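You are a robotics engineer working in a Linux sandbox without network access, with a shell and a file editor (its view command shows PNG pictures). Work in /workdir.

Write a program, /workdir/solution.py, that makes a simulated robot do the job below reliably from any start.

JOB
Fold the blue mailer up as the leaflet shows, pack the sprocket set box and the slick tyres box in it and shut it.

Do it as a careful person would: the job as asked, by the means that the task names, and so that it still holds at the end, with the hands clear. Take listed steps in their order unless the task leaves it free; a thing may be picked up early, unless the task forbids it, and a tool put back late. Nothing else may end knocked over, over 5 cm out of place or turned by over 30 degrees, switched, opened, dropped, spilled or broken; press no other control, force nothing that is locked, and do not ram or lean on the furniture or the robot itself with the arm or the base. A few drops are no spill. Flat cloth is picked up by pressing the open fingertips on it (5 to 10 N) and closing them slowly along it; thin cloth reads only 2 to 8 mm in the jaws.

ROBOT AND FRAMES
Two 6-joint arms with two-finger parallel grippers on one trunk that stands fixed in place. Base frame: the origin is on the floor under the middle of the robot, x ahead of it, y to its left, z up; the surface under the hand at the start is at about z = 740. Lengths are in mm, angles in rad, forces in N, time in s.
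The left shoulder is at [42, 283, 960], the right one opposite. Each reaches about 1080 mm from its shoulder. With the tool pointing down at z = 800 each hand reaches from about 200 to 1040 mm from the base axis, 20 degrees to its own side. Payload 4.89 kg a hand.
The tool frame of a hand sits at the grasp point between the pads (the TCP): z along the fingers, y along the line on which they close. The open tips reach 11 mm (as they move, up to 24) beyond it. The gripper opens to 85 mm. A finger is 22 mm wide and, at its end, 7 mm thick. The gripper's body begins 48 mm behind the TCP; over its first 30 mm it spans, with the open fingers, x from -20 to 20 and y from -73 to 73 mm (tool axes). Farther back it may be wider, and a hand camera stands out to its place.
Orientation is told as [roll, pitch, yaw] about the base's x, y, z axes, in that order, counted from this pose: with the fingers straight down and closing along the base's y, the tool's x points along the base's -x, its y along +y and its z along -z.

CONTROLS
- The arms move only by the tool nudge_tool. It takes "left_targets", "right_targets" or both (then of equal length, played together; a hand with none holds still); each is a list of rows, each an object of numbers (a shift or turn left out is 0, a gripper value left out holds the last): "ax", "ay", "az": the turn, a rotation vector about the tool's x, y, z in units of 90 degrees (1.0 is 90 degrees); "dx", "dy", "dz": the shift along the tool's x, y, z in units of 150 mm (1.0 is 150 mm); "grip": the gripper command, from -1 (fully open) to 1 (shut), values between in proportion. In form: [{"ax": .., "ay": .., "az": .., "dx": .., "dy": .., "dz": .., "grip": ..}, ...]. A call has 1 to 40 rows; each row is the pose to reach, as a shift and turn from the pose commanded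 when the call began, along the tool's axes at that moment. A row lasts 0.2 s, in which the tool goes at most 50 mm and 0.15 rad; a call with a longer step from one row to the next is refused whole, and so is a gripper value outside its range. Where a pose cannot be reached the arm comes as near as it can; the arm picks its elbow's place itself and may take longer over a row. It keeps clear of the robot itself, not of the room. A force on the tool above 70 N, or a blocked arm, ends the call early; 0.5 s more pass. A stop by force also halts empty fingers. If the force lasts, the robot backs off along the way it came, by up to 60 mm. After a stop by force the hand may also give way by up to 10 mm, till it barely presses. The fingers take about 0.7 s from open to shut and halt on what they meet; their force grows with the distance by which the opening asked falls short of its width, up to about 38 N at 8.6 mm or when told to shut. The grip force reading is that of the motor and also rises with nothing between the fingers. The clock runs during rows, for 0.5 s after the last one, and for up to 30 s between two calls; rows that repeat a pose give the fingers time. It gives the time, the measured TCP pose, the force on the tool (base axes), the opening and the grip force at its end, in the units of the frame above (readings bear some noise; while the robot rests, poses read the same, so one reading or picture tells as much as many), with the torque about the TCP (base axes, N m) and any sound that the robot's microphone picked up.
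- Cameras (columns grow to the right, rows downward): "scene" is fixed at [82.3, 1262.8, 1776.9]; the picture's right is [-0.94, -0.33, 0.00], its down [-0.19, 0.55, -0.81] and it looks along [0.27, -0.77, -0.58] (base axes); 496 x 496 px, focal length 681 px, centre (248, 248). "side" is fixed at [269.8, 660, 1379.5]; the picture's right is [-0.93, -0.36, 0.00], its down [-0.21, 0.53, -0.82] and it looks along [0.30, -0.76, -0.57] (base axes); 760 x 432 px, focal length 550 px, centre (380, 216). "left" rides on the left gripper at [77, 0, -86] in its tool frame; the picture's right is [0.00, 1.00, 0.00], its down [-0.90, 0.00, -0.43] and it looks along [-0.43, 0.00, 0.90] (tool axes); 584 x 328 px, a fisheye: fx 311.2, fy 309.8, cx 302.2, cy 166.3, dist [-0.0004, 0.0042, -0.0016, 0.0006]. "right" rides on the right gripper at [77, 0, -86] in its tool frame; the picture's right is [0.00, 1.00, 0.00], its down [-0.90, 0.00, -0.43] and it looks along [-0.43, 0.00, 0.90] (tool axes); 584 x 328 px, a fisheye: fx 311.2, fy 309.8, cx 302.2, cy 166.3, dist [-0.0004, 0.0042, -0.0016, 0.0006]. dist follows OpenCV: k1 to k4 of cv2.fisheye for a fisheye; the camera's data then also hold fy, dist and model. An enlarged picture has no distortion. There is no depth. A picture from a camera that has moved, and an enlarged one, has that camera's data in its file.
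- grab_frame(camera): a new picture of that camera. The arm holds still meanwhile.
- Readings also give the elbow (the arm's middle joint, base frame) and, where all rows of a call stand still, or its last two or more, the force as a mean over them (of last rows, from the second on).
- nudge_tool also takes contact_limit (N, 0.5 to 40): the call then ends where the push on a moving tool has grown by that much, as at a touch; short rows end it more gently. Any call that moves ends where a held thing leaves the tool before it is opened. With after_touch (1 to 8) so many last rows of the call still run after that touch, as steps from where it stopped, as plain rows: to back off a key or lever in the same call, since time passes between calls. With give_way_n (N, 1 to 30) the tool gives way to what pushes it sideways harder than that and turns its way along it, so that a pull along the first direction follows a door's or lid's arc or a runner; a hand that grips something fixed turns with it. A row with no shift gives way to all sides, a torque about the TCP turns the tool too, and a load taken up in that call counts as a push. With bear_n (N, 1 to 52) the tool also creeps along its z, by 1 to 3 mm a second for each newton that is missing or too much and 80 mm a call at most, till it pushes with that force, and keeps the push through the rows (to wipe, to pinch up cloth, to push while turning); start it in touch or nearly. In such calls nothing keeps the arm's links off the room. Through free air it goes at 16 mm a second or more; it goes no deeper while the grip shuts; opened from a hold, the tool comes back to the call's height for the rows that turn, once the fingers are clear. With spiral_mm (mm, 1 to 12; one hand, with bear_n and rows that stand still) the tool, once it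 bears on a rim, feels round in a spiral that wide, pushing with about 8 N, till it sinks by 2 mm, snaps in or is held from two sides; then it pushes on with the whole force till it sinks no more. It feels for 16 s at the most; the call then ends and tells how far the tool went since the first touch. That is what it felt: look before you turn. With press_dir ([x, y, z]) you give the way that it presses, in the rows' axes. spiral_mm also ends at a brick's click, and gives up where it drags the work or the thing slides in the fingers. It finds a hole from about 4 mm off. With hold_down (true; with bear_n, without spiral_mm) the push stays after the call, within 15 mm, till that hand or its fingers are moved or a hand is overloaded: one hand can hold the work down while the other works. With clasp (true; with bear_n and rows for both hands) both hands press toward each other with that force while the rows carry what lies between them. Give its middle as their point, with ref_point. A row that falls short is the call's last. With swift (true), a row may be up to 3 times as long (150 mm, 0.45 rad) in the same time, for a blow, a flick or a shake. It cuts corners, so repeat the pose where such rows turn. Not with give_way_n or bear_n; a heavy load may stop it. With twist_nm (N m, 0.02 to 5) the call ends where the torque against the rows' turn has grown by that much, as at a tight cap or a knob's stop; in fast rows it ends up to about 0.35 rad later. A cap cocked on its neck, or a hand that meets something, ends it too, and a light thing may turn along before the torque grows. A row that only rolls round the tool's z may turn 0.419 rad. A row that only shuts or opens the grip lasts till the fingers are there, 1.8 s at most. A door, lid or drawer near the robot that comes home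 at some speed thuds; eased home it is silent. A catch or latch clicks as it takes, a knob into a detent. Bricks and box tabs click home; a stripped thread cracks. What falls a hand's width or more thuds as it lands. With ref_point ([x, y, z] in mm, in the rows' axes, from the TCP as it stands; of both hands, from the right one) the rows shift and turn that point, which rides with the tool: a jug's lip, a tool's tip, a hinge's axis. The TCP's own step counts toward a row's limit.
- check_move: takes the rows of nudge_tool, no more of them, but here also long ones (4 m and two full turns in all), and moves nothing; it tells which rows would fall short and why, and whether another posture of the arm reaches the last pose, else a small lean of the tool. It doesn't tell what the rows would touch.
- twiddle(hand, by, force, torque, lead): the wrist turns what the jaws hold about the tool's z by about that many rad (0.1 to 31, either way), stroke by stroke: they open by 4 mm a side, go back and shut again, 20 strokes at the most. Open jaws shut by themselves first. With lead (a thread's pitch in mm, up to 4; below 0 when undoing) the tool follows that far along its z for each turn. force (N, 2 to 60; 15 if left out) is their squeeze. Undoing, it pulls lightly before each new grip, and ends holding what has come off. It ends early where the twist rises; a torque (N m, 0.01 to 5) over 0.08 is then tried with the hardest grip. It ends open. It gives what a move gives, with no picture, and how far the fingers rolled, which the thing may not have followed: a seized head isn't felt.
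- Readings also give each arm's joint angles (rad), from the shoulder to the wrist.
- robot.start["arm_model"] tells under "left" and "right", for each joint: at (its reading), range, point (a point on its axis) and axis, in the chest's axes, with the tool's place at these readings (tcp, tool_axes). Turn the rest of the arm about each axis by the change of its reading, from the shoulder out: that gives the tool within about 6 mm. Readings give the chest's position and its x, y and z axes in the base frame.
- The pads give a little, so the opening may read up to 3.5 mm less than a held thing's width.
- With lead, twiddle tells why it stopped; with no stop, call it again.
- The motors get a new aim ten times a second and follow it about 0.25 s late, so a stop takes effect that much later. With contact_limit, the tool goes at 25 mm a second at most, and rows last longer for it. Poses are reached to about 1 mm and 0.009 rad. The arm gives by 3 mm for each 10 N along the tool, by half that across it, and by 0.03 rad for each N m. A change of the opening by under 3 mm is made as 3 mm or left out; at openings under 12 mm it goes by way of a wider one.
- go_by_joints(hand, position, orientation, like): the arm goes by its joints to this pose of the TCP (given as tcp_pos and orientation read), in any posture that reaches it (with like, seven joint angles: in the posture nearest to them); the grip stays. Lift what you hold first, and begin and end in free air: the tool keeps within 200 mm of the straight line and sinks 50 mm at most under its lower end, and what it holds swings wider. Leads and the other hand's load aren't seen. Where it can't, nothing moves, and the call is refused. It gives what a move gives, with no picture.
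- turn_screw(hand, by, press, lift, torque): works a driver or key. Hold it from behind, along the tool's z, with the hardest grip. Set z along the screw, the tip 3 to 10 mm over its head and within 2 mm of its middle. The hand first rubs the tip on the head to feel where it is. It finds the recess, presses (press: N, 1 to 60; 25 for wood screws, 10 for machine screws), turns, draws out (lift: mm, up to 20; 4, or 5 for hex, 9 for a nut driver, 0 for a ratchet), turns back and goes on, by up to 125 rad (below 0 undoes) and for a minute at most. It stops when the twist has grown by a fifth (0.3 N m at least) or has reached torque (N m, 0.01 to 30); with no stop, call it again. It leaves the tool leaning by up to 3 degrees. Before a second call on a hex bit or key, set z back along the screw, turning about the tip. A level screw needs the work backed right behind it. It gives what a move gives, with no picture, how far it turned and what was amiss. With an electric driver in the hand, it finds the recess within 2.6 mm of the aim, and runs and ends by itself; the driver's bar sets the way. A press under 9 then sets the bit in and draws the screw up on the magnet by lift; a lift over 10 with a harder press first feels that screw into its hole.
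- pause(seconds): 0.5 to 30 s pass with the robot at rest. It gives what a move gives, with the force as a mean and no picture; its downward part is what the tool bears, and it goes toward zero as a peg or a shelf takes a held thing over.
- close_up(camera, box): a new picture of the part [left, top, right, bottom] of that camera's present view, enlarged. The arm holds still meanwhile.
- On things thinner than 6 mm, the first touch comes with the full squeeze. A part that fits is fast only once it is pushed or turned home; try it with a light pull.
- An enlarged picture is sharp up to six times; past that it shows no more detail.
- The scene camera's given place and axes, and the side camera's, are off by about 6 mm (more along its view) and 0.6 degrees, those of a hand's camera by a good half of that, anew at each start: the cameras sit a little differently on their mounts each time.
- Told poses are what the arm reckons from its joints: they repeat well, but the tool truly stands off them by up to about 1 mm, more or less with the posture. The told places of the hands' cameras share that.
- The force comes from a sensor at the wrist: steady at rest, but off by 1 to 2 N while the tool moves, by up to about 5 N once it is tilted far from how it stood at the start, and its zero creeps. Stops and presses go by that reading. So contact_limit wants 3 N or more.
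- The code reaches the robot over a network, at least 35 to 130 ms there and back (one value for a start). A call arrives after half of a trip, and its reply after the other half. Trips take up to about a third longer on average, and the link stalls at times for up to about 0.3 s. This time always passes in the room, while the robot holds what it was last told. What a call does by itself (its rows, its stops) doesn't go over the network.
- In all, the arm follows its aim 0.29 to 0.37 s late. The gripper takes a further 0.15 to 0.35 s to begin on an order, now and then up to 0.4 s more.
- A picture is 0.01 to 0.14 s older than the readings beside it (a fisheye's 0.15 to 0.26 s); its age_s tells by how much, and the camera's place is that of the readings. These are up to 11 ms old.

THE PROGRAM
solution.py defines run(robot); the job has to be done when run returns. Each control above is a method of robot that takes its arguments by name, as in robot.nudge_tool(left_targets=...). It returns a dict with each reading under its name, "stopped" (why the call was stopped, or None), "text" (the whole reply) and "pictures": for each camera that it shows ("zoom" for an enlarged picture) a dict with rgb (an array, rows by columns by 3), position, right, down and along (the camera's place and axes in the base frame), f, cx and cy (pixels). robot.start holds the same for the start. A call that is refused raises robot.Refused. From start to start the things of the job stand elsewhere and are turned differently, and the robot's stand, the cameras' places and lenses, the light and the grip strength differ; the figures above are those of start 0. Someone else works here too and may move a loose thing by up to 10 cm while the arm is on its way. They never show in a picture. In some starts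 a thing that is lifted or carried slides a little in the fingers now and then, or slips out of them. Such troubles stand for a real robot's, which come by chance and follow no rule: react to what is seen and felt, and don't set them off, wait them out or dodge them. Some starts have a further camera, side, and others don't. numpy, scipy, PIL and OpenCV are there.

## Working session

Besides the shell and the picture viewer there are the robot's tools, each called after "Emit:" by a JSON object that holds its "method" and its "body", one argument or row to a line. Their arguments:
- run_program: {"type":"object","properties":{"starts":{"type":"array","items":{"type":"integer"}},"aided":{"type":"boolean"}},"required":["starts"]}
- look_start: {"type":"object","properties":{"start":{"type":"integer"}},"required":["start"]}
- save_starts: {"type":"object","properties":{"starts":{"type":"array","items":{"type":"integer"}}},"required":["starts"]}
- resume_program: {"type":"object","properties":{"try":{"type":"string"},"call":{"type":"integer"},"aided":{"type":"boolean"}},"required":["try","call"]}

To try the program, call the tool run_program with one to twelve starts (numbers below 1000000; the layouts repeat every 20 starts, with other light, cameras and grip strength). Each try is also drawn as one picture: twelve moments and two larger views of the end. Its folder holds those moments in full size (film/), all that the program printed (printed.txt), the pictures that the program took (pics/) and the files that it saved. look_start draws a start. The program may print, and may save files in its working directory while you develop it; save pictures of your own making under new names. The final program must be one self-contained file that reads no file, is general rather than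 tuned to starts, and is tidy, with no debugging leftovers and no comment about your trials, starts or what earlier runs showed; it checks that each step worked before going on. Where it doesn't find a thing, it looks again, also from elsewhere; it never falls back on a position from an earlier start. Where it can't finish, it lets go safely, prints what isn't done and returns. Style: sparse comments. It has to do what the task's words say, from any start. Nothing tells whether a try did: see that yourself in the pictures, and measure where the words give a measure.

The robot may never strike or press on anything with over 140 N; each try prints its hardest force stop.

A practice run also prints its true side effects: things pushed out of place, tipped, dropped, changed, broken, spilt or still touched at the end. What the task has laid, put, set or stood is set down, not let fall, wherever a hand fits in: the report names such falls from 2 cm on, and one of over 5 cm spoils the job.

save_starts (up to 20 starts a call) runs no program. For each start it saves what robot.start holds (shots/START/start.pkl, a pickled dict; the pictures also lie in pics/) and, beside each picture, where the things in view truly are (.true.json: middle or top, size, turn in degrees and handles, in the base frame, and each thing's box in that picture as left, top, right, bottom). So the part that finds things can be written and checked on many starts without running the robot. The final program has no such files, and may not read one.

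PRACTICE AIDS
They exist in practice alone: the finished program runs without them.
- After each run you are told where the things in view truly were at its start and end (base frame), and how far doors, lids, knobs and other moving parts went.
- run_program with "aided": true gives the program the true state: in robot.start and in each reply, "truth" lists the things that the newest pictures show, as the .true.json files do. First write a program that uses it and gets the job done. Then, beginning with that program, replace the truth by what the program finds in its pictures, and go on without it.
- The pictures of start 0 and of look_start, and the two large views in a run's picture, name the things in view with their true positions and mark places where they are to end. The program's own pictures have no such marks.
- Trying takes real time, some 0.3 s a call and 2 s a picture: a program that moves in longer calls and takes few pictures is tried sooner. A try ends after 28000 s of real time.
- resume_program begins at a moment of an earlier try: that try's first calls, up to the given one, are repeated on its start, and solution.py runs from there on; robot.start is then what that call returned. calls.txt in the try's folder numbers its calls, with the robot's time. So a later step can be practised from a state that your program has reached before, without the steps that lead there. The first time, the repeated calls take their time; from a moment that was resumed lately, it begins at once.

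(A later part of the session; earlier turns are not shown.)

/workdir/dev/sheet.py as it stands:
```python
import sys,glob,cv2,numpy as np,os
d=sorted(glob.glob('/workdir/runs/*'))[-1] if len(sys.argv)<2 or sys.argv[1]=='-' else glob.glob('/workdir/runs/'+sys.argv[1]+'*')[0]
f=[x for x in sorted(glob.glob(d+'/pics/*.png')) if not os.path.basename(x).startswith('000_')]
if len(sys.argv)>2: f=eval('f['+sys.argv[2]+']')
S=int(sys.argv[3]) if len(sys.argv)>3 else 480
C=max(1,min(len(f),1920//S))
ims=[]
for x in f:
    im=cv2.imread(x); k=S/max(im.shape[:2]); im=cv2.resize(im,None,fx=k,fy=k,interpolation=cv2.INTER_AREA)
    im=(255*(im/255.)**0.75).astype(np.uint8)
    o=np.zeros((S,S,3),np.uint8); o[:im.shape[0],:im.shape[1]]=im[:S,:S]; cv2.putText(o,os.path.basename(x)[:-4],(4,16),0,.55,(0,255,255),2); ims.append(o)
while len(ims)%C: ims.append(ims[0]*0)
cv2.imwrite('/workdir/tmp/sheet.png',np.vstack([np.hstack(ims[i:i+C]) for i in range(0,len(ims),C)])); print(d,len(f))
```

```bash
cd /workdir && cat dev/c_fold.py dev/e4.py; cat dev/geo.py; cat tmp/c0.py; cat dev/mk.sh dev/last.sh
```

```text
def hands(s):
    """The hand on side s of the mailer and the other one."""
    return HANDS[::-1] if s > 0 else HANDS


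def lean(s, tilt):
    return aim(90 - 90 * s, tilt)


def on_panel(hinge, out, angle, radius, R, gap=0, clear=0):
    """Way point with a fingertip on the outer face of a panel that is raised by angle."""
    c, s = cs(angle)
    n = out * s - W * c
    return hinge + (out * c + W * s) * radius + n * (1.5 + clear) + corner(R, n, gap), R, grip(gap)


def drag_up(a, h, hinge, out, radius, n, R, angle):
    """Bears on the side edge (normal n) of a flat panel and takes it up by friction."""
    def at(deg):
        c, s = cs(deg)
        return hinge + (out * c + W * s) * radius + corner(R, n) + n * 3
    up = W * (a.touch_down(h, at(0) + n * 2, R) + .3)
    a.go(h, (at(0) + up,), dwell=1.6, bear_n=6, press_dir=list(-n @ R))
    rep(a, 'bear', h)
    shift = up + n * ((a.aimed(h)[0] - at(0)) @ n)
    a.go(h, *[(at(d) + shift - n * min(d, 40) * .04,) for d in [1, 2.5, 5, 8, 11, 15, *np.arange(20, angle + 1, 5)]], dwell=1.2)
    rep(a, 'lift', h)
    a.go(h, (a.aimed(h)[0] + n * 16,))


def hold_base(a, s):
    """The hand on side s presses the base down near that side."""
    a.press(hands(s)[0], (s * 62, 22), lean(s, 48))


def back_wall(a):
    h, hold = 'right', aim(270, 46)

    def at(angle, radius, u, az, tilt, clear=0):
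        return on_panel(vec(u, 51.5, 1.5), V, angle, radius, aim(az, tilt), clear=clear)
    a.move({'left': [(vec(0, -28, 70), hold, grip(70))], h: [(vec(85, 234, 90), lean(1, 0), 1)]})
    a.press('left', (0, -28), hold, 70)
    drag_up(a, h, vec(67, 51.5, 0), V, 182, U, lean(1, 0), 45)
    a.go(h, (vec(100, 222, 50), lean(1, 35)), (vec(90, 232, 16), lean(1, 50)), step=25)
    rep(a, 'off', h); need(a, 'back wall', 9)
    a.go(h, (vec(56, 232, 16),), step=12)
    a.go(h, at(25, 180, 52, 0, 55, 8), at(40, 175, 55, 10, 62, 6), at(52, 165, 60, 22, 68, 2), step=22)
    rep(a, 'a52', h)
    a.go(h, at(57, 130, 66, 25, 68), at(64, 100, 66, 28, 66), at(76, 85, 64, 30, 60), step=22)
    rep(a, 'a76', h)
    a.go(h, at(90, 76, 62, 28, 54), at(108, 66, 58, 20, 46), at(125, 58, 55, 8, 40), at(144, 54, 52, 0, 36), step=14, dwell=5)
    rep(a, 'a144', *HANDS); snap(a)
    a.go(h, at(125, 58, 55, 8, 40), at(105, 66, 58, 20, 46), at(86, 76, 64, 28, 54), at(68, 80, 70, 30, 62),
         (vec(150, 105, 90), aim(15, 55)), (vec(210, 60, 120), lean(1, 35)), step=25)
    rep(a, 'rel')
    a.lift_off('left')


def front_wall(a):
    h = 'right'

    def at(angle, radius, tilt, u=-52, edge=False):
        R = aim(270, tilt, U)
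        c, s = cs(angle)
        lead = -V * cs(tilt)[0] - W * cs(tilt)[1]
        return vec(u, -51.5 - radius * c - 1.5 * s, 1.5 + dz + radius * s - 1.5 * c) + corner(R, lead), R
    a.move({'left': [(vec(-30, -15, 60), aim(215, 45), 1), (vec(-62, 20, 40), lean(-1, 48))],
            h: [(vec(100, -110, 110), aim(0, 15, U - V)), (vec(-20, -130, 60), aim(0, 0, U))]})
    hold_base(a, -1)
    dz = a.touch_down(h, (-52, -128), aim(0, 0, U)) + .3
    a.go(h, at(0, 67, 0), at(0, 56, 0), at(0, 56, 0), at(3, 56, 0), at(12, 55.5, 0), at(24, 55, 0), step=4)
    a.go(h, at(36, 54.5, 5), at(48, 54.5, 10), at(58, 54.5, 15), step=6, dwell=1)
    rep(a, 'a58', h)
    a.go(h, at(58, 70, 20), at(35, 76, 35), at(14, 70, 45), step=15)
    rep(a, 'off', h); need(a, 'front wall', 18)
    a.go(h, at(18, 50, 45), at(35, 49, 45), at(55, 49, 42, -50), at(70, 50, 32, -45), at(90, 48, 22, -30),
         at(115, 48, 14, -10), at(147, 48, 10, 0), step=11)
    a.pause(5.5)
    rep(a, 'a147', h)
    a.go(h, at(115, 48, 10, 0), at(90, 50, 15, 0), at(65, 57, 20, 0), (vec(40, -110, 90),), (vec(170, -110, 90), lean(1, 30)), step=30)
    rep(a, 'rel')


def ear(a, s, k, wall=82, over=160):
    """Folds in the ear on side s of the front (k = -1) or back (k = 1) wall."""
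    h, R = hands(s)[0], lean(s, 50)
    cw, sw = cs(wall)
    inward = vec(0, -k * sw, cw)

    def at(angle):
        c, t = cs(angle)
        n = s * U * t - inward * c
        p = vec(s * 80, k * (51.5 + 16 * cw), 0) + (s * U * c + inward * t) * 34 + n * 1.5 + corner(R, n)
        return (vec(p[0], p[1], 16),)
    v = at(-14)[0][1]
    a.go(h, (vec(s * 175, v, 50), R, 1), (vec(s * 145, v, 20),), at(-14), step=35)
    a.go(h, *map(at, (0, 25, 50, 75, 100, 125, 145, over)), step=12, dwell=4.4)
    rep(a, 'ear', h)
    a.go(h, at(130), at(100), at(75), (vec(s * 112, k * 12, 18),), (vec(s * 160, k * 12, 35),), step=25)
    rep(a, 'rel')


def side_wall(a, s):
    h, out = hands(s)[0], s * U
    a.go(h, (vec(s * 195, -65, 50), lean(s, 0), 1))
    drag_up(a, h, vec(s * 83.2, -46.5, 0), out, 112, -V, lean(s, 0), 80)
    a.go(h, (vec(s * 170, -80, 120),), (vec(s * 250, -60, 80), lean(s, 35), grip(52)), (vec(s * 245, 0, 52),))
    rep(a, 'off', h)


def roll(a, s):
    h, out, gap = hands(s)[0], s * U, 52
    foot, top = vec(s * 83.2, 0, 1.5), vec(s * 83.2, 0, 64.6)

    def at(angle, radius, tilt, hinge=foot):
        R = lean(s, tilt)
        c, t = cs(angle)
        return hinge + (out * c + W * t) * radius + (out * t - W * c) * 1.5 + corner(R, out, gap), R, grip(gap)

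    def astride(gap, z):
        return vec(s * (86.5 - gap / 2), 0, z - short(gap)), lean(s, 0), grip(gap)
    a.go(h, at(28, 122, 35), at(45, 120, 35), at(60, 118, 28), at(75, 118, 18), at(90, 118, 8), step=18)
    rep(a, 'up', h)
    a.go(h, at(110, 55, 0, top), at(135, 55, 0, top), step=12); rep(a, 'r45', h)
    a.go(h, at(160, 56, 0, top), at(180, 56, 0, top), step=12); rep(a, 'r90', h); snap(a)
    a.go(h, astride(52, 46), step=8); rep(a, 'down', h)
    a.go(h, astride(50, 30), step=8); rep(a, 'down', h); snap(a)
    a.go(h, astride(40, 24), astride(30, 20), step=3); rep(a, 'g30', h)
    a.go(h, astride(20, 18), astride(14, 18), step=2); rep(a, 'g14', h)
    p = astride(10, 18)[0] - out * 1.5
    a.go(h, (p, None, 1), dwell=.6); rep(a, 'shut', h); snap(a)
    a.go(h, (p, None, grip(26)), dwell=.6); rep(a, 'open', h)
    a.go(h, (p + W * 90,), step=25); rep(a, 'away', h); snap(a)
def run(robot):
    a = Arms(robot); upd(robot.start); tframe(a)
    try:
        back_wall(a); tframe(a); front_wall(a); tframe(a)
        ear(a, 1, -1); ear(a, 1, 1); snap(a)
        a.go('right', (vec(200, 0, 120), lean(1, 48))); a.lift_off('left'); tframe(a)
        a.move({'left': [(vec(-100, 0, 110),), (vec(-190, -60, 80),)], 'right': [(vec(120, 10, 125),), (vec(62, 10, 100),)]})
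        rep(a, 'end')
    except Trouble as e: print('Trouble', e)
import numpy as np, cv2, pickle
from scipy.spatial.transform import Rotation as Rot
A=lambda *a: np.array(a,float)
def rt(axis,deg): a=np.array(axis,float); return Rot.from_rotvec(a/np.linalg.norm(a)*np.radians(deg)).as_matrix()
def box(c,h,R=np.eye(3)): return np.array([np.array(c,float)+R@(np.array(h)*[i,j,k]) for i in(-1,1) for j in(-1,1) for k in(-1,1)])
def cyl(a,b,r,n=12):
    a=np.array(a,float);b=np.array(b,float);d=(b-a)/np.linalg.norm(b-a);e=np.cross(d,[.3,.5,.81]);e/=np.linalg.norm(e);f=np.cross(d,e)
    ring=np.array([r*(np.cos(t)*e+np.sin(t)*f) for t in np.arange(n)*2*np.pi/n]); return np.vstack([a+ring,b+ring])
def slab(yz,hx,r=0):
    o=[(0,0)] if r==0 else [(r*np.cos(t),r*np.sin(t)) for t in np.arange(8)*np.pi/4]
    return np.array([(x,y+a,z+b) for y,z in yz for a,b in o for x in(-hx,hx)])
def hand(gap):
    """convex parts in the tool frame"""
    y=gap/2-5.65; z=np.sqrt(57.5**2-y*y); J=A(13.2+y,-77.5+z); tip=z-33.1; K=J+A(18,-6.5)
    t=0.8*(85.3-gap)/85.3; D=A(30.6+31.5*np.cos(t)+3.76*np.sin(t),-83.5+31.5*np.sin(t)-3.76*np.cos(t))
    P={}
    for s,n in((1,'+'),(-1,'-')):
        m=A(1,s,1)
        P['pad'+n]=slab([(gap/2,tip),(gap/2+7.3,tip),(gap/2,tip-37.5),(gap/2+7.3,tip-37.5)],11)*m
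        P['fol'+n]=np.vstack([slab([J,K],13.5,5.5),slab([(gap/2+7.3,tip-30),(gap/2+3,tip-37)],9)])*m
        P['spr'+n]=slab([J,(13.2,-77.5)],19.5,5.5)*m
        P['cou'+n]=slab([K,D],13,6)*m
        P['drv'+n]=slab([D,(30.6,-83.5)],12,7)*m
    P['palm']=np.vstack([box((0,0,-77),(20,38,8)),cyl((0,0,-90),(0,0,-94),37)])
    P['body']=cyl((0,0,-92),(0,0,-142),38)
    P['ft']=cyl((0,0,-142),(0,0,-190),39)
    P['cam']=box((82,0,-97),(12,12,12),rt((0,1,0),-25.5))
    P['stalk']=cyl((35,0,-119),(75,0,-100),6)
    P['plug']=box((-45,0,-103),(8,14,15))
    return P
def arm(model,q):
    """joint points and tool pose for joint angles q (7)"""
    pts=np.array(model['point'],float); ax=np.array(model['axis'],float); tcp=np.array(model['tcp'],float); T=np.array(model['tool_axes'],float).T
    for i in range(7):
        if i==2: continue
        R=Rot.from_rotvec(ax[i]*(q[i]-model['at'][i])).as_matrix(); o=pts[i].copy()
        pts[i+1:]=(pts[i+1:]-o)@R.T+o; ax[i+1:]=ax[i+1:]@R.T; tcp=R@(tcp-o)+o; T=R@T
    return pts+[0,0,960],ax,tcp+[0,0,960],T
def ik(model,p,R,q):
    q=np.array(q,float)
    for _ in range(60):
        pts,ax,t,T=arm(model,q); e=np.r_[p-t,200*Rot.from_matrix(R@T.T).as_rotvec()]
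        if np.abs(e).max()<.05: break
        J=np.array([np.r_[np.cross(ax[i],t-pts[i]),200*ax[i]] for i in range(7)]).T
        d=J.T@np.linalg.solve(J@J.T+25*np.eye(6),e); q+=d*min(1,.3/np.abs(d).max())
    return q,np.abs(e).max()
def links(model,q):
    p,ax,t,T=arm(model,q); h=-T[:,2]; wc=t+h*242; m=(p[5]-wc)/100; n=(p[4]-p[5])/127
    return {'w3':cyl(wc-h*60,wc+h*58,42),'w2':cyl(wc,p[5]+m*58,42),'w1':cyl(p[5],p[4]+n*55,42),'fore':cyl(p[4],p[3],46),'elbow':cyl(p[3]+n*65,p[3]-n*190,60)}
def poly(pts): return np.array([(u,v,z) for u,v in pts for z in(0,3)],float)
def rect(u0,u1,v0,v1): return [(u0,v0),(u1,v0),(u1,v1),(u0,v1)]
def mailer(**a):
    P={}; I=(np.eye(3),np.zeros(3))
    def hinge(par,piv,axis,deg):
        R=rt(axis,deg); o=A(piv[0],piv[1],1.5); return par[0]@R,par[0]@(o-R@o)+par[1]
    def add(n,T,pts): P[n]=poly(pts)@T[0].T+T[1]
    g=lambda k:a.get(k,0)
    add('base',I,rect(-83,83,-51.5,51.5))
    F=hinge(I,(0,-51.5),(-1,0,0),g('FW')); add('FW',F,rect(-80.5,80.5,-114,-51.5))
    B=hinge(I,(0,51.5),(1,0,0),g('BW')); add('BW',B,rect(-80.5,80.5,51.5,114.5))
    L=hinge(B,(0,114.5),(1,0,0),g('L')); add('L',L,rect(-72,72,114.5,214))
    T=hinge(L,(0,214),(1,0,0),g('TF')); add('TF',T,[(-67,214),(67,214),(67,250),(61,264),(47,270),(-47,270),(-61,264),(-67,250)])
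    for s,n in((1,'R'),(-1,'L')):
        m=lambda pts,k=1:[(s*u,k*v) for u,v in pts]; ax=(0,-s,0)
        ear=[(80,54.5),(123,54.5),(127,59),(127,96),(102,111),(80,112)]
        add(n+'FE',hinge(F,(s*80,0),ax,g(n+'FE')),m(ear,-1)); add(n+'BE',hinge(B,(s*80,0),ax,g(n+'BE')),m(ear))
        add(n+'LW',hinge(L,(s*72,0),ax,g(n+'LW')),m([(72,117),(82,119),(95,126),(110,140),(125,159),(125,188),(72,207)]))
        O=hinge(I,(s*83.2,0),ax,g(n+'OW')); add(n+'OW',O,m(rect(83.2,146.3,-53,53)))
        Tp=hinge(O,(s*146.3,0),ax,g(n+'WT')); add(n+'WT',Tp,m(rect(146.3,153,-49,49)))
        add(n+'IW',hinge(Tp,(s*153,0),ax,g(n+'IW')),m([(153,-49),(213.7,-45.5),(217,-9),(217,9),(213.7,45.5),(153,49)]))
    return P
def dist(a,b,it=40):
    """GJK-like (Frank-Wolfe/Gilbert) distance of two convex point sets; <=0.3 means touching"""
    x=a.mean(0)-b.mean(0); lo=0
    for _ in range(it):
        n=np.linalg.norm(x)
        if n<.2: return 0.
        s=a[np.argmin(a@x)]-b[np.argmax(b@x)]; lo=max(lo,s@x/n)
        if n-lo<.3: break
        d=s-x; x=x+d*np.clip(-(x@d)/(d@d),0,1)
    return lo
def nearest(P,Q,lim=25,skip=()):
    out=[]
    for k,a in P.items():
        for l,b in Q.items():
            if np.max(np.maximum(a.min(0)-b.max(0),b.min(0)-a.max(0)))>lim or (k[:3],l) in skip: continue
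            d=dist(a,b,150)
            if d<lim: out.append((round(d),k,l))
    return sorted(out)
def draw(parts,az,el,c=(0,0,80),s=1.4,size=560):
    from scipy.spatial import ConvexHull
    R=rt((1,0,0),el-90)@rt((0,0,1),-az); im=np.full((size,size,3),235,np.uint8); zb=np.full((size,size),-1e9)
    for v,col in parts:
        q=(v-c)@R.T; H=ConvexHull(q,qhull_options='QJ'); xy=np.c_[size/2+q[:,0]*s,size/2-q[:,1]*s]
        for f,e in zip(H.simplices,H.equations):
            if e[2]<=1e-3: continue
            m=np.zeros((size,size),np.uint8); cv2.fillConvexPoly(m,np.round(xy[f]).astype(np.int32),1); yy,xx=np.nonzero(m)
            z=np.clip(-(e[0]*(xx-size/2)/s+e[1]*(size/2-yy)/s+e[3])/e[2],q[f,2].min(),q[f,2].max()); k=z>zb[yy,xx]; zb[yy[k],xx[k]]=z[k]
            im[yy[k],xx[k]]=np.array(col)*(.45+.55*max(0,e[:3]@A(.35,.5,.79)))
    return im

def placed(tip,R,gap=0):
    o=np.array(tip,float)-R[:,2]*24
    return {k:v@R.T+o for k,v in hand(gap).items()}
TABLE={'table':box((0,0,-10),(600,600,10))}
import sys; sys.path.insert(0,'dev')
from geo import *
exec(open('dev/lib0.py').read().replace("LOG=open('log.txt','w')","LOG=sys.stdout")); exec(open('dev/lib1.py').read())
import pickle
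ST=pickle.load(open('shots/13/start.pkl','rb')); AM=ST['arm_model']
def hdir(az,tilt): return A(np.cos(np.radians(az)),np.sin(np.radians(az)),0)
def pose(az,tilt,cam): return lean(hdir(az,0),tilt,hdir(cam,0))
def reach(h,tip,R,c,yaw=-90,q=None):
    M=rot(W,yaw); Rw=M@R; p=A(c[0],c[1],740)+M@tip-Rw[:,2]*24
    q0=np.array(AM[h]['at'] if q is None else q,float); p0,_,t0,T0=arm(AM[h],q0); rv=Rot.from_matrix(T0.T@Rw).as_rotvec()
    for f in np.linspace(.125,1,8): q0,e=ik(AM[h],t0+(p-t0)*f,T0@Rot.from_rotvec(rv*f).as_matrix(),q0)
    rg=np.array(AM[h]['range']); mg=np.delete(np.minimum(q0-rg[:,0],rg[:,1]-q0),2)
    return q0,e,mg.min()
def aim(az,tilt,xhint):
    """hand body toward azimuth az (from +u) and tilt from vertical; camera as near xhint as can be"""
    h=hdir(az,0)*np.sin(np.radians(tilt))+W*np.cos(np.radians(tilt)); z=-h; x=unit(xhint-z*(z@xhint)); return np.c_[x,np.cross(z,x),z]
def leaf(vf=270,yaw=0,uc=0):
    R=rot(W,yaw); return {'leaf':np.array([R@A(u,v,z)+A(uc,vf,0) for u in(-210,210) for v,z in((0,0),(140,265),(193,0))])}
CS=[(660,-9),(386,12),(510,-154),(534,90)]
def rch(h,tip,R,Q,yaw=-90):
    o=[]
    for c in CS:
        q,e,m=reach(h,tip,R,c,yaw,Q.get((h,c))); Q[h,c]=q; o.append(f"{m:.2f}"+('!' if e>1 else '')+('s' if abs(np.sin(q[5]))<.4 else ''))
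    return ' '.join(o)
def whole(h,tip,R,Q,c=CS[1],gap=0):
    P=placed(tip,R,gap); M=rot(W,-90)
    P.update({k:(v-A(c[0],c[1],740))@M for k,v in links(AM[h],Q[h,c]).items()}); return P
#!/bin/bash
cd /workdir; cat "$@" > solution.py; python3 -m py_compile solution.py && echo built; date
#!/bin/bash
date; d=$(ls -d /workdir/runs/* | tail -1); echo $d; cat $d/log.txt
```

View /workdir/tmp/leaf.png

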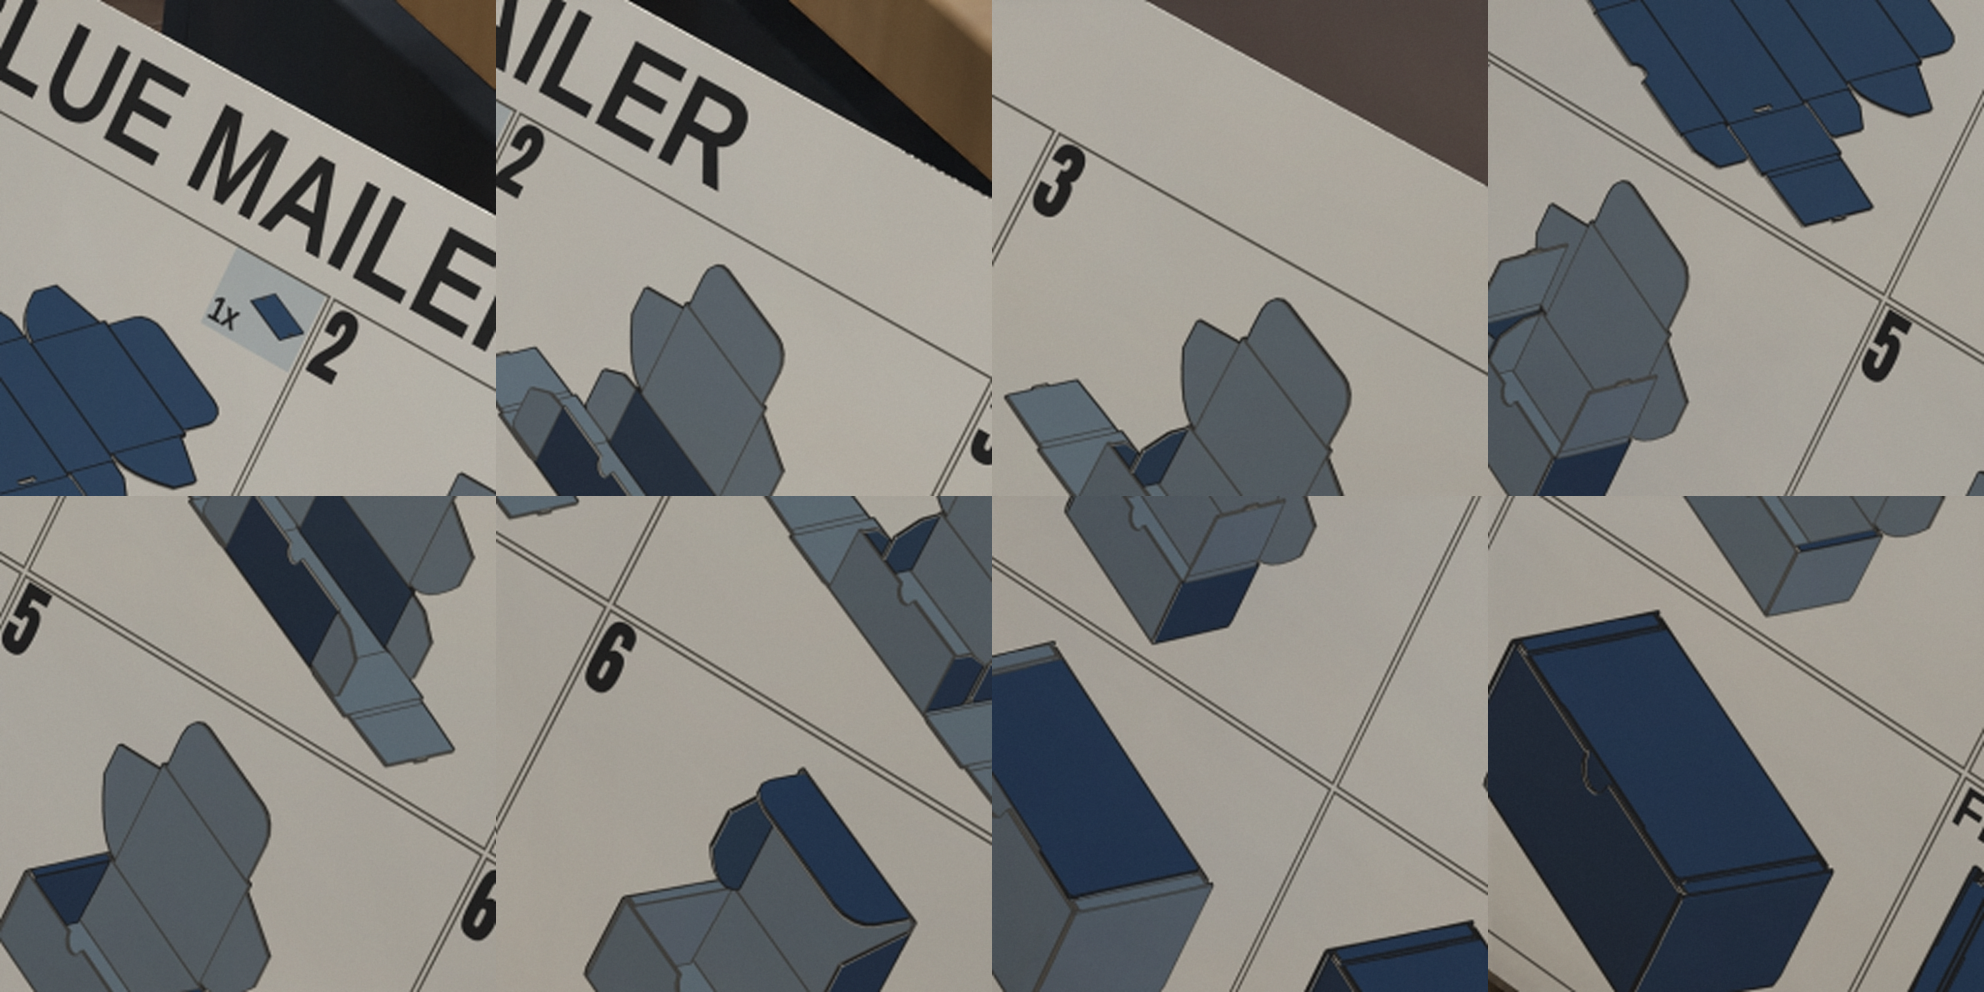

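View /workdir/tmp/ortho.png

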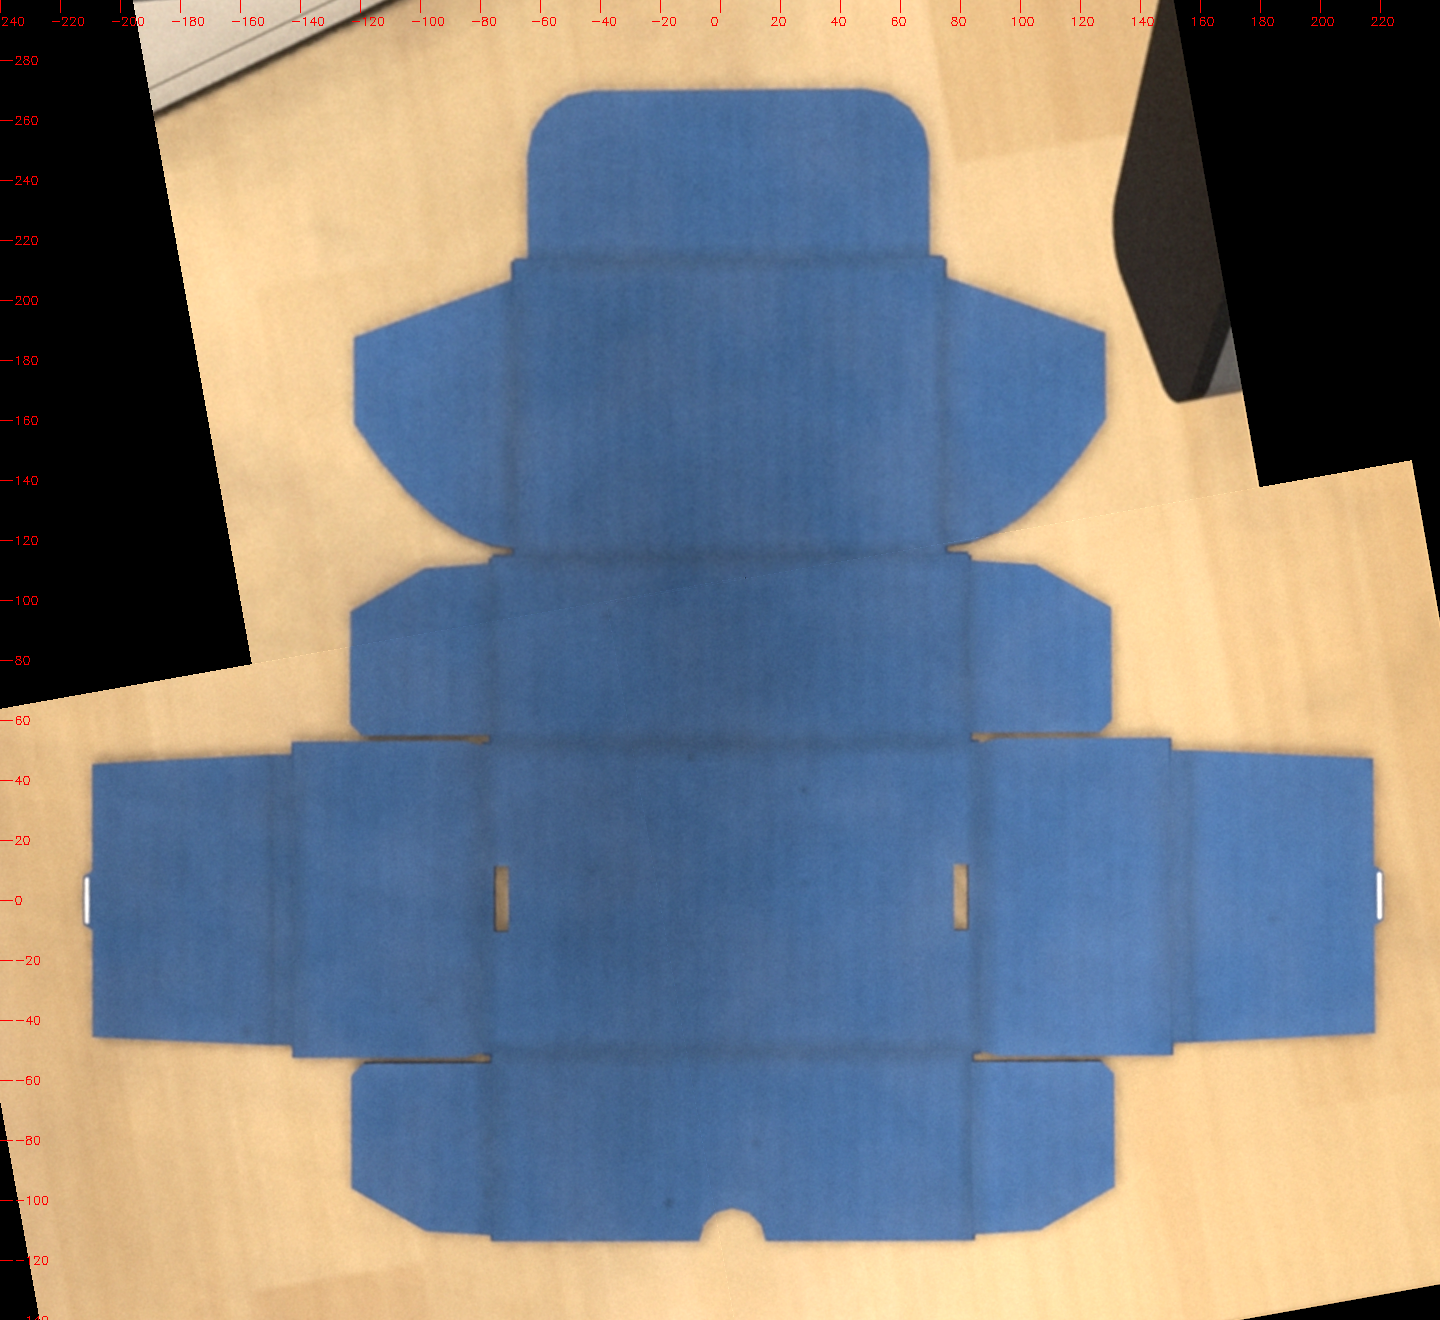

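Emit:
{"method": "run_program", "body": {
  "starts": [13],
  "aided": true
}}

```text
start 13: the program ran to its end; ended at 21 s after 10 calls; force stops 0; side effects: spares mailer is still touched; picture: runs/019_start13/film.png
truly, at the start (base frame, mm): blue mailer middle [451.0, -15.0, 741.0], turned -83.0 degrees; sprocket set box middle [577.0, 275.0, 749.0], turned 129.0 degrees; blue mailer inside top [455.0, -14.0, 743.0], turned -83.0 degrees; slick tyres box middle [509.0, -392.0, 749.0], turned 1.0 degrees; blue mailer right inner wall middle [474.0, -197.0, 741.0], turned to -0.0 degrees (shut 90.0, open 0.0); blue mailer right wall top middle [469.0, -163.0, 741.0], turned to -0.0 degrees (shut 90.0, open 0.0); blue mailer right back ear middle [544.0, -106.0, 741.0], turned to 0.0 degrees (shut 90.0, open 0.0); blue mailer left lid wing middle [602.0, 100.0, 741.0], turned to 0.0 degrees (shut 90.0, open 0.0); blue mailer right outer wall middle [465.0, -129.0, 741.0], turned to -0.0 degrees (shut 90.0, open 0.0); blue mailer right lid wing middle [626.0, -88.0, 741.0], turned to 0.0 degrees (shut 90.0, open 0.0); blue mailer left back ear middle [519.0, 97.0, 741.0], turned to 0.0 degrees (shut 90.0, open 0.0); blue mailer right front ear middle [383.0, -127.0, 741.0], turned to -0.0 degrees (shut 90.0, open 0.0); blue mailer tuck flap middle [691.0, 16.0, 741.0], turned to -0.0 degrees (shut 90.0, open 0.0); blue mailer left inner wall middle [428.0, 168.0, 741.0], turned to -0.0 degrees (shut 90.0, open 0.0); blue mailer left wall top middle [432.0, 134.0, 741.0], turned to -0.0 degrees (shut 90.0, open 0.0); blue mailer lid middle [614.0, 6.0, 741.0], turned to -0.0 degrees (shut 90.0, open 0.0)
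truly, at the end (base frame, mm): blue mailer middle [451.0, -15.0, 741.0], turned -82.0 degrees; sprocket set box middle [577.0, 275.0, 749.0], turned 129.0 degrees; blue mailer inside top [455.0, -14.0, 743.0], turned -82.0 degrees; slick tyres box middle [509.0, -392.0, 749.0], turned 1.0 degrees; blue mailer front wall middle [369.0, -25.0, 742.0], turned to 0.1 degrees (shut 90.0, open 0.0); blue mailer right lid wing middle [626.0, -87.0, 743.0], turned to -0.0 degrees (shut 90.0, open 0.0); blue mailer right front ear middle [384.0, -127.0, 742.0], turned to 0.0 degrees (shut 90.0, open 0.0); blue mailer left front ear middle [356.0, 76.0, 742.0], turned to 0.1 degrees (shut 90.0, open 0.0); blue mailer tuck flap middle [691.0, 18.0, 744.0], turned to 0.5 degrees (shut 90.0, open 0.0); blue mailer right outer wall middle [466.0, -128.0, 742.0], turned to 0.0 degrees (shut 90.0, open 0.0); blue mailer left outer wall middle [436.0, 99.0, 742.0], turned to 0.1 degrees (shut 90.0, open 0.0); blue mailer back wall middle [533.0, -3.0, 742.0], turned to 1.4 degrees (shut 90.0, open 0.0); blue mailer lid middle [614.0, 7.0, 743.0], turned to -1.2 degrees (shut 90.0, open 0.0); blue mailer right back ear middle [545.0, -105.0, 742.0], turned to -0.0 degrees (shut 90.0, open 0.0); blue mailer right wall top middle [471.0, -163.0, 742.0], turned to -0.0 degrees (shut 90.0, open 0.0); blue mailer left wall top middle [431.0, 134.0, 742.0], turned to -0.0 degrees (shut 90.0, open 0.0)
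truly, parts that move: blue mailer right inner wall turns from 90 (shut) to 0 (open) degrees: -0 at the start, -0 to -0 on the way, -0 at the end; blue mailer right wall top turns from 90 (shut) to 0 (open) degrees: -0 at the start, -0 to -0 on the way, -0 at the end; blue mailer right back ear turns from 90 (shut) to 0 (open) degrees: 0 at the start, 0 to 0 on the way, -0 at the end; blue mailer left lid wing turns from 90 (shut) to 0 (open) degrees: 0 at the start, 0 to 0 on the way, 0 at the end; blue mailer right outer wall turns from 90 (shut) to 0 (open) degrees: -0 at the start, -0 to -0 on the way, 0 at the end; blue mailer right lid wing turns from 90 (shut) to 0 (open) degrees: 0 at the start, 0 to 0 on the way, -0 at the end; blue mailer left back ear turns from 90 (shut) to 0 (open) degrees: 0 at the start, 0 to 0 on the way, 0 at the end; blue mailer right front ear turns from 90 (shut) to 0 (open) degrees: -0 at the start, -0 to -0 on the way, 0 at the end
```

```bash
cd /workdir && dev/last.sh
```

```text
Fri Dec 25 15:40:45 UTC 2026
/workdir/runs/019_start13
bear #7 t13 R[71.4 233.4 1. ] F[5.4 -0.9 1.1] M[0 0 1] 0 0 |
lift #8 t17 R[68.2 180.1 128.7] F[-0.4 -0.1 -0.7] M[-1 0 1] 1 0 | BW1 L-1
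off #10 t20 R[90.6 231.8 16.2] F[1.1 0.6 1.1] M[0 0 1] 1 0 |
FAIL #10 t20 M[0 0 1] 1 0 |
Trouble back wall
```

```bash
cd /workdir && cat runs/019_start13/calls.txt | cut -c1-600; cat runs/018_start13/log.txt | head -30; ls dev; cat dev/e3.py
```

```text
1 3.2 s nudge_tool
2 4.3 s nudge_tool
3 5.9 s nudge_tool
4 7.4 s nudge_tool
5 8.8 s nudge_tool
6 10.3 s nudge_tool
7 12.8 s nudge_tool
8 17.2 s nudge_tool
9 18.1 s nudge_tool
10 20.5 s nudge_tool
   ! ["stopped in row 4 (left hand): touch"]
hold t7/17 L[0.5 -21.9 4. ] e[0.4 0.5 -1.3] F[-2.9 0.7 34.6] M[0. 0. 1.] -83.0 0 |
   ! ["stopped in row 5 (right hand): touch"]
bear t13/33 R[71.1 234.7 0.9] e[-6.2 1.2 0.3] F[4.2 -0.2 -1. ] M[0. 0. 1.] -83.0 0 |
lift t14/37 R[70.4 231.1 25.1] e[1. -0.7 -0.8] F[4. -0.3 -1.9] M[0. 0. 1.] -82.0 0 | BW5 L3
lift t16/41 R[69.7 222.7 58.6] e[0.7 -0.9 -1.3] F[3.3 0.2 -1.8] M[0. 0. 1.] -82.0 0 | BW12 L9
lift t17/45 R[69. 202.5 101.2] e[0.7 0.1 -1.2] F[3.9 1.1 -1.6] M[-1. 0.1 1. ] -82.0 0 | BW24 L12 TF1
off t20/54 R[89.4 231.4 15.8] e[-0.6 -0.6 -0.2] F[1.2 0.4 0.9] M[-1. 0.1 1. ] -82.0 0 | BW4 L-1 TF1
under t21/58 R[59. 232. 15.4] e[2. 0. -0.6] F[9. 1.4 0.7] M[-1. 0.1 1. ] -81.0 0 | BW4 L-1 TF1
a52 t24/66 R[58.9 165.5 120.1] e[-0.6 -0.7 -1.1] F[2.1 -1.1 0.3] M[-1. 0.1 1. ] -81.0 0 | BW5 TF1
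a76 t26/71 R[63.4 83.6 74.3] e[-0.8 0.1 -0.7] F[0.8 -0.5 0.1] M[-1. 0.1 1. ] -81.0 0 | BW5 TF1
a108 t27/75 R[50.1 42.7 67.7] e[-0.9 -0.5 -0.3] F[1.1 1.1 0.5] M[-1. 0.1 1. ] -81.0 0 | BW5 TF1
a142 t29/80 R[45.3 20.4 39.5] e[-0.9 -0.4 -0.8] F[1.3 0.2 0.7] M[-1. 0.1 1. ] -81.0 0 | BW5 TF1
w t33/87 L[-0.7 -21.5 4. ] e[-0.8 0.9 -1.3] F[-5.2 -0.1 35.4] R[45.6 20.7 39.4] e[-0.6 -0.2 -0.9] F[1.3 0.4 0.7] M[-1. 0.1 1. ] -81.0 0 | BW5 TF1
rel t36/99 R[209.5 59.5 119.1] e[-0.5 -0.5 -0.9] F[1.3 -0.1 0.9] M[-1. 0.1 1. ] -81.0 0 | BW5 TF1
   ! ['stopped in row 2 (left hand): the held thing left the tool; the commanded pose is now the measured one']
   ! ["stopped in row 4 (left hand): touch"]
hold t46/119 L[-61.7 21.7 6.5] e[-0.1 -0.1 -0.1] F[0.3 -3.4 36.6] M[0. 0. 1.] -82.0 0 | BW5 TF1
   ! ["stopped in row 5 (right hand): touch"]
pre t50/129 R[-52.5 -119.1 0.4] e[-0.5 -4.3 -0.3] F[-0.8 -11.3 1.8] M[0. 0. 1.] -82.0 0 | BW5 TF1
a24 t52/134 R[-51.9 -114.1 22.2] e[0.1 -4.4 -1. ] F[-0.1 -12. -0.9] M[0.1 1. 1. ] -81.0 0 | FW20 BW5 TF1
a58 t54/140 R[-52. -92.5 49. ] e[-0. -3.7 3.2] F[1.2 -11.8 8.4] M[0.1 1. 1. ] -81.0 0 | FW53 BW5 TF1
off t56/145 R[-52. -126. 12.6] e[0. -0.5 0. ] F[1.1 -1.8 0.7] M[0.1 1. 1. ] -81.0 0 | FW22 BW5 TF1
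a55 t58/151 R[-50. -87.6 36.6] e[-0. -0.9 -0.4] F[0.4 -4.2 -2.8] M[0.1 1. 1. ] -81.0 0 | FW57 BW5 TF1
a142 t61/159 R[-1.3 -22.3 33.4] e[-1.3 -0.8 1.4] F[-3.2 -4.8 2.9] M[0.1 1. 1. ] -81.0 0 | FW135 BW5 TF1 LFE-1 RFE-1
w t65/167 L[-61.9 22.9 6.7] e[-0.2 1.1 0.1] F[1.1 0.4 36.1] R[-1. -21.9 33.2] e[-1. -0.5 1.2] F[-2.7 -4.1 2.4] M[0.1 1. 1. ] -81.0 0 | FW136 BW5 TF1 LFE-2 RFE-2
rel t67/175 R[39.7 -109.8 89.7] e[-0.3 0.2 -0.3] F[0.7 -1.3 -1. ] M[0.1 1. 1. ] -81.0 0 | FW77 BW5 TF1 LFE-1 RFE-1
e100 t76/197 R[80.2 -9.6 16.2] e[-0.2 -0.3 0.2] F[2.7 -1. 1. ] M[0.2 1. 1. ] -81.0 0 | FW82 BW5 TF1 LFE-1 RFE97
etop t78/201 R[55.9 -24.5 15.7] e[-0.2 0.1 -0.3] F[2.7 1.2 1. ] M[0.2 1. 1. ] -81.0 0 | FW74 BW5 TF1 LFE-1 RFE147
w t81/211 R[55.9 -24.5 15.7] e[-0.2 0.1 -0.3] F[1.9 1.4 1.3] M[0. 0. 1.] -81.0 0 | FW74 BW5 TF1 LFE-1 RFE147
a_bot.py
c_fold.py
e1.py
e2.py
e3.py
e4.py
geo.py
last.sh
lib0.py
lib1.py
mk.sh
s1.py
sheet.py
z_dbg.py
def run(robot):
    b=Bot(robot); b.tframe()
    try:
        back(b); b.tframe(); front(b); b.tframe(); b.snap('side',(0,0,70),400)
        b.move(right=[(A(170,-110,90),lean(U,30,-V))])
        ears(b,1,'right'); b.snap('side',(0,0,70),400)
    except RuntimeError as e: print(e)
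```

```bash
cd /workdir && cat dev/s1.py | head -60; cat dev/lib1.py; python3 dev/sheet.py - '0:12' 400 2>&1 | tail -1; ls runs/019_start13 runs/019_start13/film
```

```text
def need(b,k,lo):
    if b.truth[k]['now']<lo: b.rep('FAIL'); raise RuntimeError(k)
def back(b,h='right'):
    RH=aim(270,46,-V)
    b.move(left=[(A(0,-28,70),RH,G(70))],right=[(A(85,234,90),aim(0,0,-V),1)])
    press(b,'left',(0,-28),RH,36,70)
    R=aim(0,0,-V); sidelift(b,h,A(67,51.5,0),V,182,U,R,34); need(b,'back wall',20)
    p=b.loc(h,True)[0]
    go(b,h,[(p+U*14,),(A(100,228,40),aim(0,35,-V)),(A(90,232,16),aim(0,50,-V))],'off',step=25)
    go(b,h,[(A(57,232,16),)],'under',step=12)
    f=lambda L:[backp(*x) for x in L]
    go(b,h,f([(25,180,52,0,55,8),(40,175,55,10,62,6),(52,165,60,22,68,2)]),'a52',step=22)
    go(b,h,f([(57,130,66,25,68),(64,100,66,28,66),(76,85,64,30,60)]),'a76',step=22)
    go(b,h,f([(90,76,62,28,54),(108,66,58,20,46)]),'a108',step=15)
    go(b,h,f([(125,58,55,8,40),(142,54,52,0,36)]),'a142',step=10); b.pause(3); b.rep('w'); b.snap('side',(0,0,70),400)
    go(b,h,f([(125,58,55,8,40),(105,66,58,20,46),(86,76,64,28,54),(68,80,70,30,62)])+[(A(150,105,90),aim(15,55,-V)),(A(210,60,120),aim(0,35,-V))],'rel',step=25)
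    unpress(b,'left')
def front(b,h='right'):
    RH=aim(180,48,-V); R=lean(V,0,U)
    b.move(left=[(A(-30,-15,60),aim(215,45,-V),1),(A(-62,20,40),RH)],right=[(A(100,-110,110),aim(0,15,U-V)),(A(-20,-130,60),R)])
    press(b,'left',(-62,22),RH,36)
    z=table(b,h,A(-52,-128,0),R); H=A(0,-51.5,1.5+z+.3); f=lambda L:[arc(H+U*u,-V,a,62.5+d,t,U) for a,d,t,u in L]
    go(b,h,f([(0,5,0,-52),(0,-6.5,0,-52)]),'pre',step=4)
    go(b,h,f([(3,-6.5,0,-52),(12,-7,0,-52),(24,-7.5,0,-52)]),'a24',step=4)
    go(b,h,f([(36,-8,5,-52),(48,-8,10,-52),(58,-8,15,-52)]),'a58',step=6); need(b,'front wall',40)
    go(b,h,f([(58,8,20,-52),(35,14,35,-52),(14,8,45,-52)]),'off',step=15)
    go(b,h,f([(18,-12,45,-52),(35,-13,45,-52),(55,-13,42,-50)]),'a55',step=10)
    go(b,h,f([(70,-12,32,-45),(90,-14,22,-30),(115,-14,14,-10),(142,-14,10,0)]),'a142',step=12); b.pause(3); b.rep('w')
    go(b,h,f([(115,-14,10,0),(90,-12,15,0),(65,-5,20,0)])+[(A(40,-110,90),)],'rel',step=20)
def ears(b,s,h,top=150):
    R=lean(s*U,50,-V)
    for k in(-1,1):
        f=lambda L:[ear(s,k,e) for e in L]
        p=ear(s,k,-14)[0]
        go(b,h,[(A(s*175,p[1],60),R,1),(A(s*145,p[1],20),),(p,)],step=35)
        go(b,h,f([0,25,50,75,100]),'e100',step=12)
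        go(b,h,f([125,top]),'etop',step=10); b.pause(3); b.rep('w',(h,))
        go(b,h,f([125,100,75])+[(A(s*112,k*12,18),),(A(s*160,k*12,45),)],'rel',step=20)
def lean(e,deg,cam):
    """hand leaning deg toward horizontal direction e, camera toward cam"""
    yaw=np.degrees(np.arctan2(cam[0],-cam[1]))
    return rot(np.cross(W,e),deg)@rot(W,yaw)@DOWN
def off(R,n,gap=0):
    """tip centre relative to the corner that leads against a face with outward normal n"""
    s=lambda x:np.clip(x/.15,-1,1)
    return R[:,0]*11*s(R[:,0]@n)+R[:,1]*(7.3+gap/2)*s(R[:,1]@n)+R[:,2]*(24-tipl(gap))
def arc(H,e,a,r,tilt,cam,gap=0):
    t=np.radians(a); d=e*np.cos(t)+W*np.sin(t); n=e*np.sin(t)-W*np.cos(t); R=lean(e,tilt,cam)
    k=np.radians(tilt)
    return H+d*r+n*1.5+off(R,e*np.cos(k)-W*np.sin(k),gap),R
def ear(s,k,e,wa=82,rad=34,tilt=50,z=16,gapn=1.5):
    w=np.radians(wa); t=np.radians(e); m=A(0,-k*np.sin(w),np.cos(w)); h=z
    H=A(s*80,k*(51.5+h*np.cos(w)),1.5+h*np.sin(w)); d=s*U*np.cos(t)+m*np.sin(t); n=s*U*np.sin(t)-m*np.cos(t)
    R=lean(s*U,tilt,-V); p=H+d*rad+n*gapn+off(R,n); p[2]=z
    return p,R
def meet(b,h,H,e,r,cam):
    p,R=arc(H,e,0,r+8,0,cam)
    b.move(**{h:[(p+W*14,R,1)]}); b.move(**{h:[(p-W*6,)]},step=4,contact_limit=4)
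    z=b.loc(h)[0][2]; q=arc(H,e,0,r-7,0,cam)[0]; q[2]=p[2]=z+.4
    b.move(**{h:[(p,),(q,)]},step=3,contact_limit=5)
    t=b.loc(h)[0]; dr=(t-arc(H,e,0,r,0,cam)[0])@e; b.rep('meet',(h,)); print('  z',round(z,1),'dr',round(dr,1))
    return H+W*z+e*dr
def press(b,h,p,R,n=30,gap=0):
    low=abs(R[2,0])*11+abs(R[2,1])*(7.3+gap/2)+3; o=R[:,2]*(24-tipl(gap))
    b.move(**{h:[(A(p[0],p[1],low+8)+o,R,G(gap))]}); b.move(**{h:[(A(p[0],p[1],low-8)+o,)]},step=4,contact_limit=5)
    d=b.loc(h,True)[1].T@(-W)
    b.move(**{h:[(None,)]},hold=3,bear_n=n,hold_down=True,press_dir=list(d)); b.rep('hold',(h,))
def unpress(b,h,up=40):
    sync(b,h); p,R=b.loc(h,True); b.move(**{h:[(p+W*20,),(p+W*up,)]},step=20)
def go(b,h,way,tag='',**kw):
    for _ in range(3):
        if b.move(**{h:way},**kw): break
        if 'held thing' not in b.r['stopped']: b.rep('STOP'); raise RuntimeError(b.r['stopped'])
        p=b.loc(h)[0]; i=int(np.argmin([np.linalg.norm(w[0]-p) for w in way])); way=way[min(i+1,len(way)-1):]
    if tag: b.rep(tag,(h,))
def aim(az,tilt,xhint):
    a,t=np.radians([az,tilt]); z=-A(np.cos(a)*np.sin(t),np.sin(a)*np.sin(t),np.cos(t)); x=unit(xhint-z*(z@xhint)); return np.c_[x,np.cross(z,x),z]
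def backp(a,r,u,az,tilt,dn=0):
    t=np.radians(a); n=A(0,np.sin(t),-np.cos(t)); R=aim(az,tilt,-V)
    return A(u,51.5+r*np.cos(t),1.5+r*np.sin(t))+n*(1.5+dn)+off(R,n),R
def edge(b,h,p,n,R,lim=4):
    """feel the table and then the card's edge at p (outward normal n); gives the error of p"""
    t=A(p[0],p[1],0)+off(R,n)
    b.move(**{h:[(t+n*9+W*14,R,1)]}); b.move(**{h:[(t+n*9-W*6,)]},step=4,contact_limit=4)
    z=b.loc(h)[0][2]
    b.move(**{h:[(t+n*9+W*(z+.2),),(t-n*6+W*(z+.2),)]},step=2,contact_limit=lim)
    d=(b.loc(h)[0]-t)@n; b.rep('edge',(h,)); print('  z',round(z,1),'d',round(d,1))
    return W*z+n*d
def table(b,h,t,R):
    b.move(**{h:[(A(t[0],t[1],12),R,1)]}); b.move(**{h:[(A(t[0],t[1],-6),)]},step=4,contact_limit=4); return b.loc(h)[0][2]
def sidelift(b,h,H,e,r,n,R,top,P=4):
    """H: the hinge's end on the side n"""
    at=lambda a:H+(e*np.cos(np.radians(a))+W*np.sin(np.radians(a)))*r+n*(7.3+4)
    z=table(b,h,at(0)+n*2,R); up=W*(z+.6)
    b.move(**{h:[(at(0)+up,)]})
    b.move(**{h:[(at(0)+up,)]*6+[(at(a)+up,) for a in[1,2.5]+list(np.arange(5,top+1,3.5))]},bear_n=P,press_dir=list(R.T@-n)); b.rep('lift',(h,)); sync(b,h)
def sidelift(b,h,H,e,r,n,R,top,P=6,split=True):
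    at=lambda a:H+(e*np.cos(np.radians(a))+W*np.sin(np.radians(a)))*r+n*(7.3+3)
    z=table(b,h,at(0)+n*2,R); up=W*(z+.3)
    b.move(**{h:[(at(0)+up,)]},hold=8,bear_n=P,press_dir=list(R.T@-n)); b.rep('bear',(h,)); sync(b,h)
    o=n*((b.loc(h,True)[0]-at(0))@n)+up
    for L in([1,2.5,5,8],[11,15,19],[24,29,top]) if split else([1,2.5,5,8,11,15,19,24,29,top],):
        go(b,h,[(at(a)+o-n*a*.04,) for a in L],'lift')
ValueError: need at least one array to concatenate
runs/019_start13:
calls.txt
film
film.png
log.txt
pics
printed.txt
solution.py

runs/019_start13/film:
00_0s.png
01_0s.png
02_6s.png
03_6s.png
04_6s.png
05_13s.png
06_13s.png
07_18s.png
08_18s.png
09_18s.png
10_21s.png
11_21s.png
```

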